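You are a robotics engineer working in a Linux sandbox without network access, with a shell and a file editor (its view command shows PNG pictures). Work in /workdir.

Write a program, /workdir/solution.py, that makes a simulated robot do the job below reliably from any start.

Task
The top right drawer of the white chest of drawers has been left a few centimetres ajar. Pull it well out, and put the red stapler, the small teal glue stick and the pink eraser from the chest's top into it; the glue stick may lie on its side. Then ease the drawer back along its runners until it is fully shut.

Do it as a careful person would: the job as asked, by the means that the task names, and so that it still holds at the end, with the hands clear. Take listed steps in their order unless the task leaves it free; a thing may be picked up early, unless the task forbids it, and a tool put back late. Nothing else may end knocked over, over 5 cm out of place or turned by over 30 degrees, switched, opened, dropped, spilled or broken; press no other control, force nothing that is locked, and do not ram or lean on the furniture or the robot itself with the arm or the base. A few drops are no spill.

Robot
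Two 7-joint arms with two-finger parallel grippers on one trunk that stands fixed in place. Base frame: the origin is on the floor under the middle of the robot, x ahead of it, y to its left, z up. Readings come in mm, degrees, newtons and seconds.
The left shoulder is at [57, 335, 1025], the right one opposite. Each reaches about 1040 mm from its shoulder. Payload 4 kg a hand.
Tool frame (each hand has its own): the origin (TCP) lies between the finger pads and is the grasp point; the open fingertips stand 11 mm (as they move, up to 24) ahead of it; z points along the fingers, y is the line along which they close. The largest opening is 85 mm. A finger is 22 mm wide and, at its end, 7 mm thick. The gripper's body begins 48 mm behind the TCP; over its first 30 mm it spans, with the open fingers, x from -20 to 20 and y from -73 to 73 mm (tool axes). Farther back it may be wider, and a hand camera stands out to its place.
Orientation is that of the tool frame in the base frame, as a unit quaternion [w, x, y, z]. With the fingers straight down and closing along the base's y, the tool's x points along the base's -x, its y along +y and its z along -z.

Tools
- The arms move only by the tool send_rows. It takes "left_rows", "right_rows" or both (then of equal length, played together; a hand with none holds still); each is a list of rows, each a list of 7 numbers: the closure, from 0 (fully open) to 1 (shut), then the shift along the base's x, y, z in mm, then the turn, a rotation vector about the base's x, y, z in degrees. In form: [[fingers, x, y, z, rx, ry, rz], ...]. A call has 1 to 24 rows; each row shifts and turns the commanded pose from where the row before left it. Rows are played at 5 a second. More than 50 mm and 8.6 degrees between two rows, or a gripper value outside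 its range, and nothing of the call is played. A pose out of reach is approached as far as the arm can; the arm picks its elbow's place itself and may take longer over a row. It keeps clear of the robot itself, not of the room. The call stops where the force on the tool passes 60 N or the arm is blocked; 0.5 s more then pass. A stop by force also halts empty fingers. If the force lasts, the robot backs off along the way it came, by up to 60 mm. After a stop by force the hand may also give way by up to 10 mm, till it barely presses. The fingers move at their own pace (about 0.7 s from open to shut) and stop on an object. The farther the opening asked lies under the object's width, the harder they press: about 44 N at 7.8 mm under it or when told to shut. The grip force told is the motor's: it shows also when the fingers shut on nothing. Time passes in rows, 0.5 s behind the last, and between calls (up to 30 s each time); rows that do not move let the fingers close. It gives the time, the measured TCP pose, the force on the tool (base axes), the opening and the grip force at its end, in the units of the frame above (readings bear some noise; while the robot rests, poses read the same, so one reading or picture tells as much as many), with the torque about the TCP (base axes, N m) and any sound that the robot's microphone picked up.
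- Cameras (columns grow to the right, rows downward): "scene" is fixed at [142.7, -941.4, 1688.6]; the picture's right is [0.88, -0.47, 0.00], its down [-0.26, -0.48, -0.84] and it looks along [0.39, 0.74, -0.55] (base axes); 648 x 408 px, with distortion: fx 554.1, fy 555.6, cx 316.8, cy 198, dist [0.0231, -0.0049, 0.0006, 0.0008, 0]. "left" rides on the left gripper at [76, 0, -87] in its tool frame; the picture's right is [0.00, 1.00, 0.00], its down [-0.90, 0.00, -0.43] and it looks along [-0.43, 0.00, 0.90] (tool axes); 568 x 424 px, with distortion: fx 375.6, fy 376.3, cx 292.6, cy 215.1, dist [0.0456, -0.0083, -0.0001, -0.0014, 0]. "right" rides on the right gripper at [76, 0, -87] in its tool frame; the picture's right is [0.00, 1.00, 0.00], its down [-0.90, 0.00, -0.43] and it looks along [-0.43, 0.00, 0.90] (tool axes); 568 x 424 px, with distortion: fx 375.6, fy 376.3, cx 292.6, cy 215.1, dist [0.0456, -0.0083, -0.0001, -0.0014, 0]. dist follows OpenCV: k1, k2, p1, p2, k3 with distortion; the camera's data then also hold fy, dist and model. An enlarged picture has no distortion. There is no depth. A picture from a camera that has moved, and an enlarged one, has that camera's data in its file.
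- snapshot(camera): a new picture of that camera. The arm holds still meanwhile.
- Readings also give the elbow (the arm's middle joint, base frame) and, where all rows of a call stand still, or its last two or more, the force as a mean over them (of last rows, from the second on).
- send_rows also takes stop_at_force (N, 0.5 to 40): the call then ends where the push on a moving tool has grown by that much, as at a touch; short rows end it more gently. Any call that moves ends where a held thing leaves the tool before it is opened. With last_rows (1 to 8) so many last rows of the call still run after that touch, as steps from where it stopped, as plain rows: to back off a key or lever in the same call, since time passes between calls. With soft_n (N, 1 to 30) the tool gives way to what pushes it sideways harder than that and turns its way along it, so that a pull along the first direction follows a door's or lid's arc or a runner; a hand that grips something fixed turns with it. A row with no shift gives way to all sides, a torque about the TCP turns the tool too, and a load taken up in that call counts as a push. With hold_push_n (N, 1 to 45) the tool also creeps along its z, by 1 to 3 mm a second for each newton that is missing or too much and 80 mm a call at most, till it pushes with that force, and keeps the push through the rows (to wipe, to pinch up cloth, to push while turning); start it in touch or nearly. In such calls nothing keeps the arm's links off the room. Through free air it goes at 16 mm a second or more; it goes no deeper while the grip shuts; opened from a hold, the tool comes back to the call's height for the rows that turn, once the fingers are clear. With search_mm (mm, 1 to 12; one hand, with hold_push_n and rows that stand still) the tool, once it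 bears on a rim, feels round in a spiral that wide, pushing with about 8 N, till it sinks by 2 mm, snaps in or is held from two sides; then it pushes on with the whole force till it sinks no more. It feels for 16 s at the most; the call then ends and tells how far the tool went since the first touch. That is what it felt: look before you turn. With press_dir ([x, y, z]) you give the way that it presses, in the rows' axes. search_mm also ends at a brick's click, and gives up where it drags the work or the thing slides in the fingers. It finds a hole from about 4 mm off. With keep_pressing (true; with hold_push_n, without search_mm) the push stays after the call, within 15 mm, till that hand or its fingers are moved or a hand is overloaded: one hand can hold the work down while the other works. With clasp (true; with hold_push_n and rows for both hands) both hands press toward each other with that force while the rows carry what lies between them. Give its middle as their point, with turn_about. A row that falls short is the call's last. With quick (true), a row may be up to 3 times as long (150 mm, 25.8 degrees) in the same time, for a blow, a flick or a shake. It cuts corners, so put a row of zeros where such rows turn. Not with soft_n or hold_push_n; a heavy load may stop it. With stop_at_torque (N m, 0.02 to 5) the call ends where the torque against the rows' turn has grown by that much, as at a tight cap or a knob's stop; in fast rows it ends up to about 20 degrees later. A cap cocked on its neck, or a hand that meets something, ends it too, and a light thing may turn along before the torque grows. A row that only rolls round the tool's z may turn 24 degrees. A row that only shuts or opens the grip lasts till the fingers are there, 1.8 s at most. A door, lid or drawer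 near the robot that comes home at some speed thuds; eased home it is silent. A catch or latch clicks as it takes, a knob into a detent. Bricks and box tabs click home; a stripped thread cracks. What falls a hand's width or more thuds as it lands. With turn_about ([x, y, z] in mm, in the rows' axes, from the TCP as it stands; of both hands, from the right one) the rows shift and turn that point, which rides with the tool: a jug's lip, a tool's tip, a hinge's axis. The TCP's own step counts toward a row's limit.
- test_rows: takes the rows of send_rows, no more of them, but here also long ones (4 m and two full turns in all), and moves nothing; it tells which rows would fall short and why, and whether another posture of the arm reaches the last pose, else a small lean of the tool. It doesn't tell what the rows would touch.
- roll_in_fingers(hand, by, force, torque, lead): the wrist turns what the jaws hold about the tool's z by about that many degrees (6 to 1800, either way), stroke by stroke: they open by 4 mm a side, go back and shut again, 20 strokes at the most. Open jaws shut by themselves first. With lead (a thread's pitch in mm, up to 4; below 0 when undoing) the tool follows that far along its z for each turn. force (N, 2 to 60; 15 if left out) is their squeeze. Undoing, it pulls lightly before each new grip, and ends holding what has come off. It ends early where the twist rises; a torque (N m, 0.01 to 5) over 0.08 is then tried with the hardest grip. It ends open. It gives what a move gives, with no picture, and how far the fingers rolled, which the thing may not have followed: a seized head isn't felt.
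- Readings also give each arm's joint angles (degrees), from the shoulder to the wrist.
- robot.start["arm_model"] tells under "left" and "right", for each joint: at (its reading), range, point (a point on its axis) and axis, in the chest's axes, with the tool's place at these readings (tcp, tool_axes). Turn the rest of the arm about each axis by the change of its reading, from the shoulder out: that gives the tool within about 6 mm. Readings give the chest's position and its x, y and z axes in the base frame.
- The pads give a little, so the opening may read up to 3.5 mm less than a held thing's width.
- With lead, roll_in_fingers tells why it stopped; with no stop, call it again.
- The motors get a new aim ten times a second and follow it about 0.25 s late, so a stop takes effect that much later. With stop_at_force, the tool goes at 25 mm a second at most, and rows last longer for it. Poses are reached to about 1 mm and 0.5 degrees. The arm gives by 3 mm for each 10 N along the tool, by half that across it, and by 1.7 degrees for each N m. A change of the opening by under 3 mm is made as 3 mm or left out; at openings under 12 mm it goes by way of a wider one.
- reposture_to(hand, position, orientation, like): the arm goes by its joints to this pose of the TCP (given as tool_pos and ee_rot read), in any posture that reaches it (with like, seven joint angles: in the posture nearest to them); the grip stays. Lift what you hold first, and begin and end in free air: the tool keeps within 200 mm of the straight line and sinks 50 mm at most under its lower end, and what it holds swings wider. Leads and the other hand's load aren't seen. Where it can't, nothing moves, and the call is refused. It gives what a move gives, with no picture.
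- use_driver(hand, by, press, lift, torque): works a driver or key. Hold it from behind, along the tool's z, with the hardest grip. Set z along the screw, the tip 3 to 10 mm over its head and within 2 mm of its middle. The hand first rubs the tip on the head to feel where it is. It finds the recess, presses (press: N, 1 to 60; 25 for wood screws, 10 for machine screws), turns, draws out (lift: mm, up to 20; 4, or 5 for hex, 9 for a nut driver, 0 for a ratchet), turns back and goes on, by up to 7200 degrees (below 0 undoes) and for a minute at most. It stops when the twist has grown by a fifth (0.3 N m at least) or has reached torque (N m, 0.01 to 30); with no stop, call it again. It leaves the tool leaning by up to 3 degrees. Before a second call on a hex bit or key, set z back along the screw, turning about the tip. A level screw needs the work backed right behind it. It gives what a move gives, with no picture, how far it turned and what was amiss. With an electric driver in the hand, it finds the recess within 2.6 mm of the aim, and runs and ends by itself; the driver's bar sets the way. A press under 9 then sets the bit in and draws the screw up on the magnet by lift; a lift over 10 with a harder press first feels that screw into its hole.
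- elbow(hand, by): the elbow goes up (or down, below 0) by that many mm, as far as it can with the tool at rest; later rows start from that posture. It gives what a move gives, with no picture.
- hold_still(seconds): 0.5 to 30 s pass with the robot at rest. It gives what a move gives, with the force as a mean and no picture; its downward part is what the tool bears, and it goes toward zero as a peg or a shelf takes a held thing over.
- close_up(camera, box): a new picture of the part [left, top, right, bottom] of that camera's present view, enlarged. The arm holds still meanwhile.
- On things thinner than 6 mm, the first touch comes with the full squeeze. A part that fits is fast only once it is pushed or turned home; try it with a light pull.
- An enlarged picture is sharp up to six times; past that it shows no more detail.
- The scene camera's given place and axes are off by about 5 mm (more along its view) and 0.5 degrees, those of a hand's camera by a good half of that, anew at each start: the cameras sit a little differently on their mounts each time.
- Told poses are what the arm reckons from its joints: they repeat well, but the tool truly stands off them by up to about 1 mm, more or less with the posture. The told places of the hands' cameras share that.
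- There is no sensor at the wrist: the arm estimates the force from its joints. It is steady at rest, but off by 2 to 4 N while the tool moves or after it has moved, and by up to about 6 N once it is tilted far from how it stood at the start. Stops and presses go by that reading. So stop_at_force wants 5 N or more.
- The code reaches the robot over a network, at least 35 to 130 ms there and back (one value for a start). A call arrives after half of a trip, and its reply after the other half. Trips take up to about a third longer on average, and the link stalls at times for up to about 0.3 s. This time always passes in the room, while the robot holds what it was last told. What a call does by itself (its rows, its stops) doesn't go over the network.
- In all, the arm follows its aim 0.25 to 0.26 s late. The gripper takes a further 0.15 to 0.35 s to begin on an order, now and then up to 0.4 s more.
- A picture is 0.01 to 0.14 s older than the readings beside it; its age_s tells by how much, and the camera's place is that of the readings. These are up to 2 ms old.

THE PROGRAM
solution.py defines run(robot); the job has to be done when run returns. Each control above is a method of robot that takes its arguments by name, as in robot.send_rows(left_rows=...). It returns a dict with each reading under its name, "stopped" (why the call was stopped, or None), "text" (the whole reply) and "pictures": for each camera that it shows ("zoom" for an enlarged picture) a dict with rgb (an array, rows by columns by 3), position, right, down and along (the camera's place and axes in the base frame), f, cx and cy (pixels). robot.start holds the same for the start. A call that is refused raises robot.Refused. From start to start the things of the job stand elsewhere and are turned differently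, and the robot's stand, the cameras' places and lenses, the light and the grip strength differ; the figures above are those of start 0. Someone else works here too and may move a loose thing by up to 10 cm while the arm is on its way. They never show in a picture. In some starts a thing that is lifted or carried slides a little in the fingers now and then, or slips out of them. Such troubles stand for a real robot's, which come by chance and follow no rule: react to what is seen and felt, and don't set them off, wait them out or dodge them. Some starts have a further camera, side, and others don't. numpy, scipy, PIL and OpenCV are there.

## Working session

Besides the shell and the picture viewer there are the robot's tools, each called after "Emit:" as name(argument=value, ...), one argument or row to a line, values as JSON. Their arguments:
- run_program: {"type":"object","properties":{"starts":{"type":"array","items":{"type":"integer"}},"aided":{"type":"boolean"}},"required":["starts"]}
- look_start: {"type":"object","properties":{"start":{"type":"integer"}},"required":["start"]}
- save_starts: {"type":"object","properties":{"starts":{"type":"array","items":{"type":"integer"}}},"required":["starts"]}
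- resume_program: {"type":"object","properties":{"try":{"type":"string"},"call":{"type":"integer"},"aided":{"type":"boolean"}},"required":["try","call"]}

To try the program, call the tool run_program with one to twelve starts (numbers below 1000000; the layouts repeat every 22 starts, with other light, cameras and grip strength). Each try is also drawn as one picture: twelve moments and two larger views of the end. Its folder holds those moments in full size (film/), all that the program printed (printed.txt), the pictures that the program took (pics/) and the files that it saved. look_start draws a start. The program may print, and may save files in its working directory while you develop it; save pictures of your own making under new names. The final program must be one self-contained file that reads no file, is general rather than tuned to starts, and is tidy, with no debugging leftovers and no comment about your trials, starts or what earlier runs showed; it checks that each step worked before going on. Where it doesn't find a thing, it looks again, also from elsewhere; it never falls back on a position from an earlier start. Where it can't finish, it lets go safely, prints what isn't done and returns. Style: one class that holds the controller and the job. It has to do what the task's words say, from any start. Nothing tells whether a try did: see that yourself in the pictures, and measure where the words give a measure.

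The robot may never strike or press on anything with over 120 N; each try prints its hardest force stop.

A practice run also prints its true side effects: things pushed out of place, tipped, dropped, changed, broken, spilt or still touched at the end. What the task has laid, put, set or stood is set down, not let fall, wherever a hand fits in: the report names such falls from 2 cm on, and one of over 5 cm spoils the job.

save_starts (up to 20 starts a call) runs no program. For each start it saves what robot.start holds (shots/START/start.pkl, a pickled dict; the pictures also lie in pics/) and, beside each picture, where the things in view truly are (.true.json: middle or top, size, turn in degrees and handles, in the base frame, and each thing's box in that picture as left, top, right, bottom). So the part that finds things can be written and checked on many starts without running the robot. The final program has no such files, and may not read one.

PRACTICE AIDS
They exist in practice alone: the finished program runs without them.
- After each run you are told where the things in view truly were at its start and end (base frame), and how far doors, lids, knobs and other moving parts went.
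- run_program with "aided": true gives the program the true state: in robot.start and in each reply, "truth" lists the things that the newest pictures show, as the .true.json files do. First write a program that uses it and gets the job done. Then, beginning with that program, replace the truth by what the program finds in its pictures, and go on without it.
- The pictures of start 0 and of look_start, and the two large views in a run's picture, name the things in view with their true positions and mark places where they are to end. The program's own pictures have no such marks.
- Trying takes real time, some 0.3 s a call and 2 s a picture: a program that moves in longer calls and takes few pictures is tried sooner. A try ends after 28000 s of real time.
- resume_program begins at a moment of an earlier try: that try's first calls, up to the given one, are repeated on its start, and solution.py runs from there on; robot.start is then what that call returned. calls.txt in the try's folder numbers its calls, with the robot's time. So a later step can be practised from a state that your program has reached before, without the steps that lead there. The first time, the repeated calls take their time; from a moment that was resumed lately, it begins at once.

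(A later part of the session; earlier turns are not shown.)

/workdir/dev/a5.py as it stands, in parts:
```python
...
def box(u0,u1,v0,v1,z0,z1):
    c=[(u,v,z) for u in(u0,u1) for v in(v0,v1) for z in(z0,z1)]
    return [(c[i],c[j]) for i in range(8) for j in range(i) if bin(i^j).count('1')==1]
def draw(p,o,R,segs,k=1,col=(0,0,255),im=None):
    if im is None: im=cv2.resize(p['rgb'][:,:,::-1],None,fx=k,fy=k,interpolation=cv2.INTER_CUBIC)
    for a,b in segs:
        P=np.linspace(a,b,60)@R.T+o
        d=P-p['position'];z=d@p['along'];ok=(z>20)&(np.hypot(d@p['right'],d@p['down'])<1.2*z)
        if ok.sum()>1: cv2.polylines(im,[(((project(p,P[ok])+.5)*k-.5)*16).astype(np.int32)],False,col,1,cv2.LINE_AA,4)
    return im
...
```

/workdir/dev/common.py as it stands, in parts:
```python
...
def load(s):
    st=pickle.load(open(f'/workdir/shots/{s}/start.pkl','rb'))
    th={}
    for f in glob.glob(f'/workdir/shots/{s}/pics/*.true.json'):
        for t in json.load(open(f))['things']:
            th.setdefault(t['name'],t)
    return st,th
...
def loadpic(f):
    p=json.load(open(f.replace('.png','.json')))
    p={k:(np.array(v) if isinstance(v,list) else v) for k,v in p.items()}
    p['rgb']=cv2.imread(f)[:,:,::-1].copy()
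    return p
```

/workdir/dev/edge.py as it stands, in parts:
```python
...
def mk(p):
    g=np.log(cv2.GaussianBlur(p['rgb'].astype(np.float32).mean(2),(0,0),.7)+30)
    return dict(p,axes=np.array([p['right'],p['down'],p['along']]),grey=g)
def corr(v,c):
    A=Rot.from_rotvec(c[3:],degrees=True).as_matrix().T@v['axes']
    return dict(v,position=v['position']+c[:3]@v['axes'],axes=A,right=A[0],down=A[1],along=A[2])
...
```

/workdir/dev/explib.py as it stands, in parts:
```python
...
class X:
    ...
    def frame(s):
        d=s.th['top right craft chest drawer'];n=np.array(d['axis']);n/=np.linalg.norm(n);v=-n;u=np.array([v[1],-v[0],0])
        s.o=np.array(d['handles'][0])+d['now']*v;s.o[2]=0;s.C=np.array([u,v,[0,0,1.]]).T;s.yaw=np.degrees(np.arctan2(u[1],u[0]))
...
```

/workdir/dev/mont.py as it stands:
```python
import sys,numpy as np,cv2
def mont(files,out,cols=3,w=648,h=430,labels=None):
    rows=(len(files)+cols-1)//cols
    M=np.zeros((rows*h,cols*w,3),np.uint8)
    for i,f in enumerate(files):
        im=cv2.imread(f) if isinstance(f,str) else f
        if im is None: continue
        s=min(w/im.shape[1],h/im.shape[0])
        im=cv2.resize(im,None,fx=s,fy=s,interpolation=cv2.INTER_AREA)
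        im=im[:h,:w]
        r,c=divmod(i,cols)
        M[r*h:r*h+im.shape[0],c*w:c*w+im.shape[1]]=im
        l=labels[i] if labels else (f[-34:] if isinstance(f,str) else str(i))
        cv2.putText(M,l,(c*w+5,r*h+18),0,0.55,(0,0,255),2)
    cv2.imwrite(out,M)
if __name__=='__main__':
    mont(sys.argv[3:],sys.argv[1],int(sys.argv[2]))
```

Emit:
run_program(
  starts=[0],
  aided=true,
)

```text
start 0: the program ran to its end; ended at 81 s after 44 calls; force stops 0; side effects: none; picture: runs/006_start0/film.png
truly, at the start (base frame, mm): top right craft chest drawer middle [772.0, 73.0, 768.0], slid to 60.0 (shut 0.0, open 343.0); glue stick middle [722.0, 214.0, 948.0], turned 158.0 degrees; top right craft chest drawer inside top [813.0, 115.0, 730.0], turned -45.0 degrees; stapler middle [884.0, 92.0, 916.0], turned 146.0 degrees; eraser middle [678.0, 169.0, 906.0], turned -155.0 degrees; hole punch lever middle [669.0, 307.0, 958.0], turned to -0.0 degrees (shut 0.0, open 16.0); hole punch middle [675.0, 315.0, 919.0], turned -40.0 degrees; top left craft chest drawer middle [469.0, 461.0, 768.0], slid to 0.0 (shut 0.0, open 343.0)
truly, at the end (base frame, mm): top right craft chest drawer middle [814.0, 116.0, 768.0], slid to -0.0 (shut 0.0, open 343.0); glue stick middle [722.0, 214.0, 948.0], turned 158.0 degrees; stapler middle [884.0, 92.0, 916.0], turned 146.0 degrees; eraser middle [678.0, 169.0, 906.0], turned -155.0 degrees; hole punch lever middle [669.0, 307.0, 958.0], turned to -0.0 degrees (shut 0.0, open 16.0); hole punch middle [675.0, 315.0, 919.0], turned -40.0 degrees; stapler arm middle [883.0, 93.0, 941.0], turned to -0.0 degrees (shut 0.0, open 9.0); second right craft chest drawer middle [814.0, 115.0, 581.0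], slid to 0.0 (shut 0.0, open 343.0); glue bottle middle [827.0, 233.0, 987.0], turned -37.0 degrees; top left craft chest drawer middle [469.0, 461.0, 768.0], slid to 0.0 (shut 0.0, open 343.0); tall glass middle [995.0, 120.0, 975.0], turned -45.0 degrees
truly, parts that move: top right craft chest drawer slides from 0 (shut) to 343 (open) mm: 60 at the start, -0 to 293.9 on the way, -0 at the end; hole punch lever turns from 0 (shut) to 16 (open) degrees: -0 at the start, -0 to -0 on the way, -0 at the end; top left craft chest drawer slides from 0 (shut) to 343 (open) mm: 0 at the start, 0 to 0 on the way, 0 at the end; stapler arm turns from 0 (shut) to 9 (open) degrees: -0 at the start, -0 to -0 on the way, -0 at the end; second right craft chest drawer slides from 0 (shut) to 343 (open) mm: 0 at the start, 0 to 0 on the way, 0 at the end; second left craft chest drawer slides from 0 (shut) to 343 (open) mm: 0 at the start, 0 to 0 on the way, 0 at the end
 w 20.0 0.1 STOP None []
move left t 63.7 p [469.6, 336.3, 923.9] q [-8.9, 22.0, -10.7, 103.9, 5.2, 54.5, 40.7] F [-1.8, -0.4, 1.1] T [0.22, -0.2, 0.01] w 20.0 0.1 STOP stopped in row 2 (left hand): the force on the tool changed by as much as was asked; the commanded pose now lies on the row's line, as far along as the tool got ["stopped in row 2 (left hand): the force on the tool changed by as much as was asked; the commanded pose now lies on the row's line, as far along as the tool got"]
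move left t 65.5 p [470.2, 337.1, 1125.0] q [-9.3, 13.4, -11.1, 76.9, 2.8, 89.6, 43.2] F [-2.4, -1.5, 0.0] T [0.36, -0.35, -0.04] w 20.0 0.1 STOP None []
move right t 67.6 p [467.5, -231.1, 788.0] q [-3.8, 46.3, 12.1, 142.5, -123.9, 56.8, 92.5] F [-1.6, 0.0, -0.7] T [-0.02, -0.07, 0.18] w 34.0 0.1 STOP None []
grip right t 68.8 p [470.5, -228.6, 792.3] q [-3.7, 45.8, 11.8, 142.4, -123.8, 57.0, 92.3] F [3.2, 3.5, 5.6] T [0.02, -0.32, 0.12] w 11.6 43.6 STOP None []
move right t 73.0 p [644.2, -54.2, 791.9] q [16.4, 49.6, 1.2, 107.5, -130.5, 28.1, 64.8] F [-10.4, -7.8, -4.0] T [-0.18, 0.14, 0.1] w 11.6 43.3 STOP None []
move right t 74.7 p [658.8, -39.7, 792.1] q [17.0, 50.7, 0.1, 103.8, -129.3, 25.5, 62.6] F [-11.2, -9.4, -2.7] T [0.06, 0.21, 0.37] w 11.6 44.1 STOP None []
move right t 77.9 p [678.1, -20.2, 791.8] q [17.4, 52.2, -1.8, 98.7, -126.4, 21.5, 58.6] F [-4.0, -0.6, 1.0] T [0.11, 0.18, 0.46] w 11.6 43.6 STOP stopped in row 12 (right hand): the force on the tool changed by as much as was asked; the commanded pose now lies on the row's line, as far along as the tool got ['heard: click', "stopped in row 12 (right hand): the force on the tool changed by as much as was asked; the commanded pose now lies on the row's line, as far along as the tool got"]
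{'name': 'top right craft chest drawer', 'centre': [814.0, 116.0, 768.0], 'handles': [[682.0, -16.0, 786.0]], 'moves': 'slides', 'axis': [-0.71, -0.71, 0.0], 'now': -0.0, 'shut_open': [0.0, 343.0]}
[ -0.5  -2.8 789. ]
grip right t 79.4 p [678.1, -20.2, 791.7] q [17.4, 52.2, -1.8, 98.7, -126.4, 21.5, 58.6] F [-2.1, 0.8, -1.4] T [0.06, -0.06, -0.03] w 34.0 0.1 STOP None []
move right t 80.7 p [638.6, -60.2, 848.9] q [13.2, 41.9, -3.0, 108.6, -121.1, 22.0, 56.2] F [-0.7, 0.6, -1.2] T [-0.04, -0.13, -0.05] w 34.0 0.0 STOP None []
{'name': 'top right craft chest drawer', 'centre': [814.0, 116.0, 768.0], 'handles': [[682.0, -16.0, 786.0]], 'moves': 'slides', 'axis': [-0.71, -0.71, 0.0], 'now': -0.0, 'shut_open': [0.0, 343.0]}
```

```bash
cd /workdir/runs/006_start0; grep -v "^like" printed.txt | sed -E 's/the force on the tool changed.*as the tool got/F/; s/.name.*axis//' | cut -c1-230; python3 ../../dev/mont.py ../../dev/m1.png 3 $(ls pics/*.png | sed -n '4,6p;9,14p')
```

```text
move left t 1.2 p [405.4, 216.4, 1215.1] q [-23.0, 14.7, -58.7, 65.1, 13.1, 106.5, 148.9] F [-3.0, -1.1, 0.0] T [0.38, -0.57, 0.09] w 85.2 0.0 STOP None []
move right t 2.1 p [339.9, -160.9, 1239.0] q [33.7, 3.9, 3.1, 66.7, -0.2, 109.2, 149.3] F [0.2, 0.4, -2.0] T [-0.02, 0.11, -0.04] w 85.2 0.0 STOP None []
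go left t 8.9 p [399.8, 329.7, 1220.2] q [-11.6, -8.6, -2.3, 85.7, -9.8, 85.4, 28.6] F [-0.8, -1.5, -1.5] T [0.45, -0.45, 0.17] w 85.2 0.0 STOP None []
go right t 18.4 p [576.3, -122.7, 1099.5] q [10.8, 10.3, 3.3, 102.2, -45.1, 38.3, -23.7] F [0.4, 0.7, -0.3] T [-0.13, 0.23, 0.1] w 85.2 0.0 STOP None []
move right t 21.6 p [598.7, -100.2, 846.6] q [9.4, 38.9, -2.2, 117.4, -124.0, 27.0, 63.6] F [-0.6, 0.6, -1.3] T [0.11, -0.02, 0.06] w 34.0 0.1 STOP None []
move right t 26.2 p [637.2, -62.7, 787.6] q [15.0, 49.5, 0.4, 108.5, -129.6, 28.1, 65.3] F [-0.3, 1.9, -0.6] T [-0.15, 0.13, -0.13] w 34.0 0.1 STOP None []
grip right t 27.6 p [638.1, -61.6, 789.7] q [15.0, 49.3, 0.3, 108.4, -129.5, 28.0, 65.2] F [0.5, 2.0, 2.2] T [-0.12, -0.09, -0.37] w 11.6 43.8 STOP None []
move right t 28.7 p [627.9, -71.9, 789.5] q [15.0, 48.8, 1.9, 111.2, -130.7, 30.9, 67.2] F [11.0, 8.3, -1.5] T [-0.13, -0.19, -0.21] w 11.6 43.8 STOP None []
move right t 29.8 p [614.6, -84.9, 789.7] q [14.0, 48.0, 2.4, 114.4, -131.8, 33.3, 69.9] F [11.2, 7.8, -1.6] T [0.44, 0.23, 0.42] w 11.6 44.0 STOP None []
move right t 31.0 p [600.6, -99.1, 789.7] q [13.2, 47.4, 3.5, 117.6, -131.9, 35.9, 71.6] F [10.9, 8.0, -2.5] T [0.63, 0.14, 0.39] w 11.6 43.8 STOP None []
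move right t 33.0 p [529.7, -170.0, 789.9] q [6.8, 45.6, 9.0, 132.2, -129.5, 48.9, 81.4] F [8.7, 8.9, 0.6] T [0.03, -0.25, -0.06] w 11.6 43.4 STOP None []
move right t 34.8 p [472.5, -227.2, 789.9] q [-2.0, 46.4, 13.9, 141.7, -122.6, 58.1, 90.6] F [9.4, 9.7, 1.6] T [0.06, -0.35, 0.05] w 11.6 44.0 STOP None []
{': [-0.71, -0.71, 0.0], 'now': 293.9, 'shut_open': [0.0, 343.0]}
grip right t 36.4 p [472.4, -227.2, 789.8] q [-2.0, 46.4, 13.9, 141.7, -122.7, 58.1, 90.5] F [-1.3, 1.1, -0.6] T [-0.06, -0.11, 0.1] w 34.0 0.1 STOP None []
{': [-0.71, -0.71, 0.0], 'now': 293.9, 'shut_open': [0.0, 343.0]}
move right t 37.6 p [447.6, -251.9, 816.3] q [-8.6, 40.2, 13.3, 145.2, -116.2, 54.9, 90.4] F [-1.2, 0.3, -2.0] T [0.14, -0.14, -0.15] w 34.0 0.1 STOP None []
{': [-0.71, -0.71, 0.0], 'now': 293.9, 'shut_open': [0.0, 343.0]}
move left t 40.8 p [541.8, 55.2, 1101.1] q [10.3, 17.7, -20.4, 81.8, -1.1, 57.4, 16.8] F [-1.3, -0.2, -0.2] T [0.12, -0.17, 0.08] w 85.2 0.0 STOP None []
move left t 43.1 p [540.7, 54.5, 1100.5] q [39.3, 22.0, -2.4, 74.3, 22.6, 70.5, -61.4] F [-1.5, -0.4, -1.1] T [0.3, -0.24, -0.01] w 85.2 0.0 STOP None []
move left t 47.5 p [540.3, 54.1, 1099.5] q [16.8, 38.5, -33.6, 46.6, 20.5, 99.3, 94.2] F [-2.1, 0.0, -0.4] T [0.25, -0.3, -0.05] w 85.2 0.0 STOP None []
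move left t 51.4 p [541.2, -16.3, 899.8] q [29.3, 46.2, -13.6, 65.1, 10.8, 69.8, 2.2] F [-1.8, -1.0, 0.4] T [0.37, -0.45, 0.02] w 20.0 0.0 STOP None []
move left t 53.0 p [541.5, -17.2, 770.4] q [29.9, 55.3, -11.8, 72.2, 12.4, 53.7, 0.6] F [0.0, -0.2, 0.1] T [0.27, -0.15, -0.11] w 20.0 0.1 STOP None []
move left t 54.7 p [542.0, -17.1, 754.6] q [30.1, 56.8, -11.5, 72.5, 12.6, 52.0, 0.5] F [-1.1, -0.6, 1.1] T [0.35, -0.26, -0.05] w 20.0 0.2 STOP stopped in row 2 (left hand): F"]
move left t 56.5 p [541.4, -16.9, 954.4] q [29.8, 43.8, -13.4, 59.5, 9.7, 77.7, 3.2] F [-1.5, -1.6, 1.0] T [0.33, -0.21, -0.06] w 20.0 0.0 STOP None []
move left t 58.8 p [541.7, 266.3, 1149.6] q [0.8, 25.1, -12.5, 55.8, 5.4, 99.3, 33.6] F [-1.7, 0.6, -0.9] T [0.09, -0.41, -0.06] w 20.0 0.1 STOP None []
move left t 61.1 p [470.7, 336.6, 1000.2] q [-9.5, 16.9, -11.3, 95.5, 3.8, 67.7, 42.1] F [-0.1, -2.1, 1.0] T [0.55, -0.13, -0.07] w 20.0 0.1 STOP None []
move left t 62.1 p [470.0, 336.2, 939.9] q [-9.0, 20.8, -10.9, 102.3, 4.9, 57.2, 41.0] F [-2.7, -2.3, 1.2] T [0.55, -0.41, -0.04] w 20.0 0.1 STOP None []
move left t 63.7 p [469.6, 336.3, 923.9] q [-8.9, 22.0, -10.7, 103.9, 5.2, 54.5, 40.7] F [-1.8, -0.4, 1.1] T [0.22, -0.2, 0.01] w 20.0 0.1 STOP stopped in row 2 (left hand): F"]
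move left t 65.5 p [470.2, 337.1, 1125.0] q [-9.3, 13.4, -11.1, 76.9, 2.8, 89.6, 43.2] F [-2.4, -1.5, 0.0] T [0.36, -0.35, -0.04] w 20.0 0.1 STOP None []
move right t 67.6 p [467.5, -231.1, 788.0] q [-3.8, 46.3, 12.1, 142.5, -123.9, 56.8, 92.5] F [-1.6, 0.0, -0.7] T [-0.02, -0.07, 0.18] w 34.0 0.1 STOP None []
grip right t 68.8 p [470.5, -228.6, 792.3] q [-3.7, 45.8, 11.8, 142.4, -123.8, 57.0, 92.3] F [3.2, 3.5, 5.6] T [0.02, -0.32, 0.12] w 11.6 43.6 STOP None []
move right t 73.0 p [644.2, -54.2, 791.9] q [16.4, 49.6, 1.2, 107.5, -130.5, 28.1, 64.8] F [-10.4, -7.8, -4.0] T [-0.18, 0.14, 0.1] w 11.6 43.3 STOP None []
move right t 74.7 p [658.8, -39.7, 792.1] q [17.0, 50.7, 0.1, 103.8, -129.3, 25.5, 62.6] F [-11.2, -9.4, -2.7] T [0.06, 0.21, 0.37] w 11.6 44.1 STOP None []
move right t 77.9 p [678.1, -20.2, 791.8] q [17.4, 52.2, -1.8, 98.7, -126.4, 21.5, 58.6] F [-4.0, -0.6, 1.0] T [0.11, 0.18, 0.46] w 11.6 43.6 STOP stopped in row 12 (right hand): F"]
{': [-0.71, -0.71, 0.0], 'now': -0.0, 'shut_open': [0.0, 343.0]}
[ -0.5  -2.8 789. ]
grip right t 79.4 p [678.1, -20.2, 791.7] q [17.4, 52.2, -1.8, 98.7, -126.4, 21.5, 58.6] F [-2.1, 0.8, -1.4] T [0.06, -0.06, -0.03] w 34.0 0.1 STOP None []
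move right t 80.7 p [638.6, -60.2, 848.9] q [13.2, 41.9, -3.0, 108.6, -121.1, 22.0, 56.2] F [-0.7, 0.6, -1.2] T [-0.04, -0.13, -0.05] w 34.0 0.0 STOP None []
{': [-0.71, -0.71, 0.0], 'now': -0.0, 'shut_open': [0.0, 343.0]}
```

View /workdir/dev/m1.png

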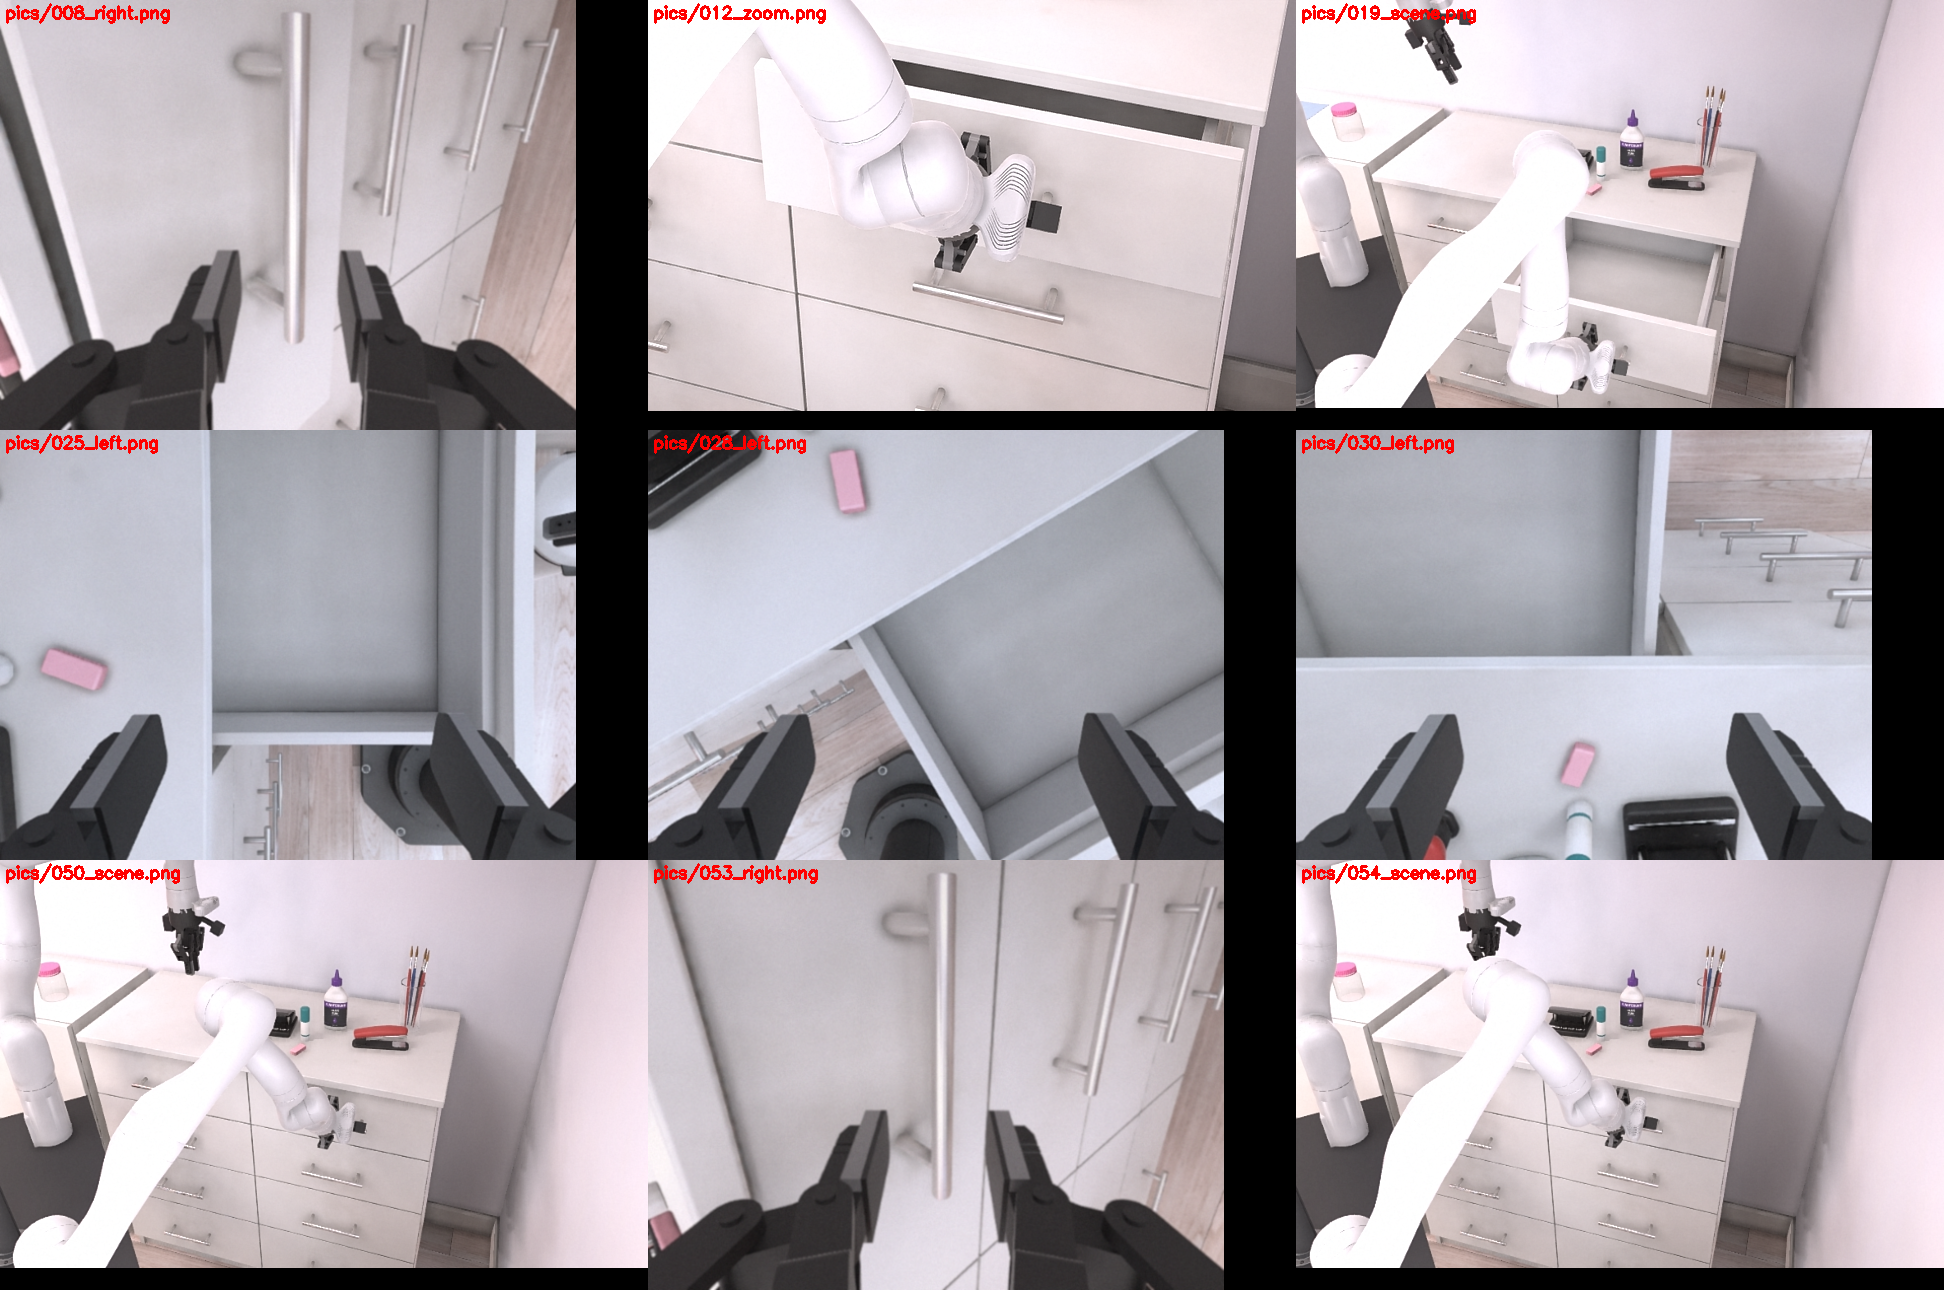

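```bash
cd /workdir/dev; cat > a9.py <<'E'
from edge import *
from a5 import box,draw
from mont import mont
C=pickle.load(open('calib.pkl','rb'))
st,th=load(0);o,R=frame(th)
def get(r,f):
    v=mk(loadpic(f'../runs/{r}_start0/pics/{f}.png'))
    return corr(v,C[0] if 'left' in f else C[1]) if 'zoom' not in f and 'scene' not in f else v
def model(d=60):
    S=box(-745,255,28.5,478,880,900)+box(-243,243,38.5-d,56.5-d,694,877)+[((-85,-d,786),(85,-d,786))]
    if d>100:S+=box(-211.5,211.5,56.5-d,28,850,850)+box(-199.5,199.5,68.5-d,28,730,850)
    for z in(693,506,319): S.append(((-732,38.5,z),(243,38.5,z)))
    S.append(((-244.5,38.5,100),(-244.5,38.5,875)))
    S+=[((510,490,0),(510,490,1500)),((510,490,0),(510,-1000,0)),((510,490,0),(255,490,0))]
    return S
ims=[draw(get('006',f),o,R,model(d),1.6) for f,d in(('025_left',294),('028_left',294),('030_left',294),('019_scene',294))]
ims+=[draw(get('004',f),o,R,model(),1.6) for f in('027_right','044_left')]
mont(ims,'m1.png',2,950,680)
E
python3 a9.py
```

```text
(no output)
```

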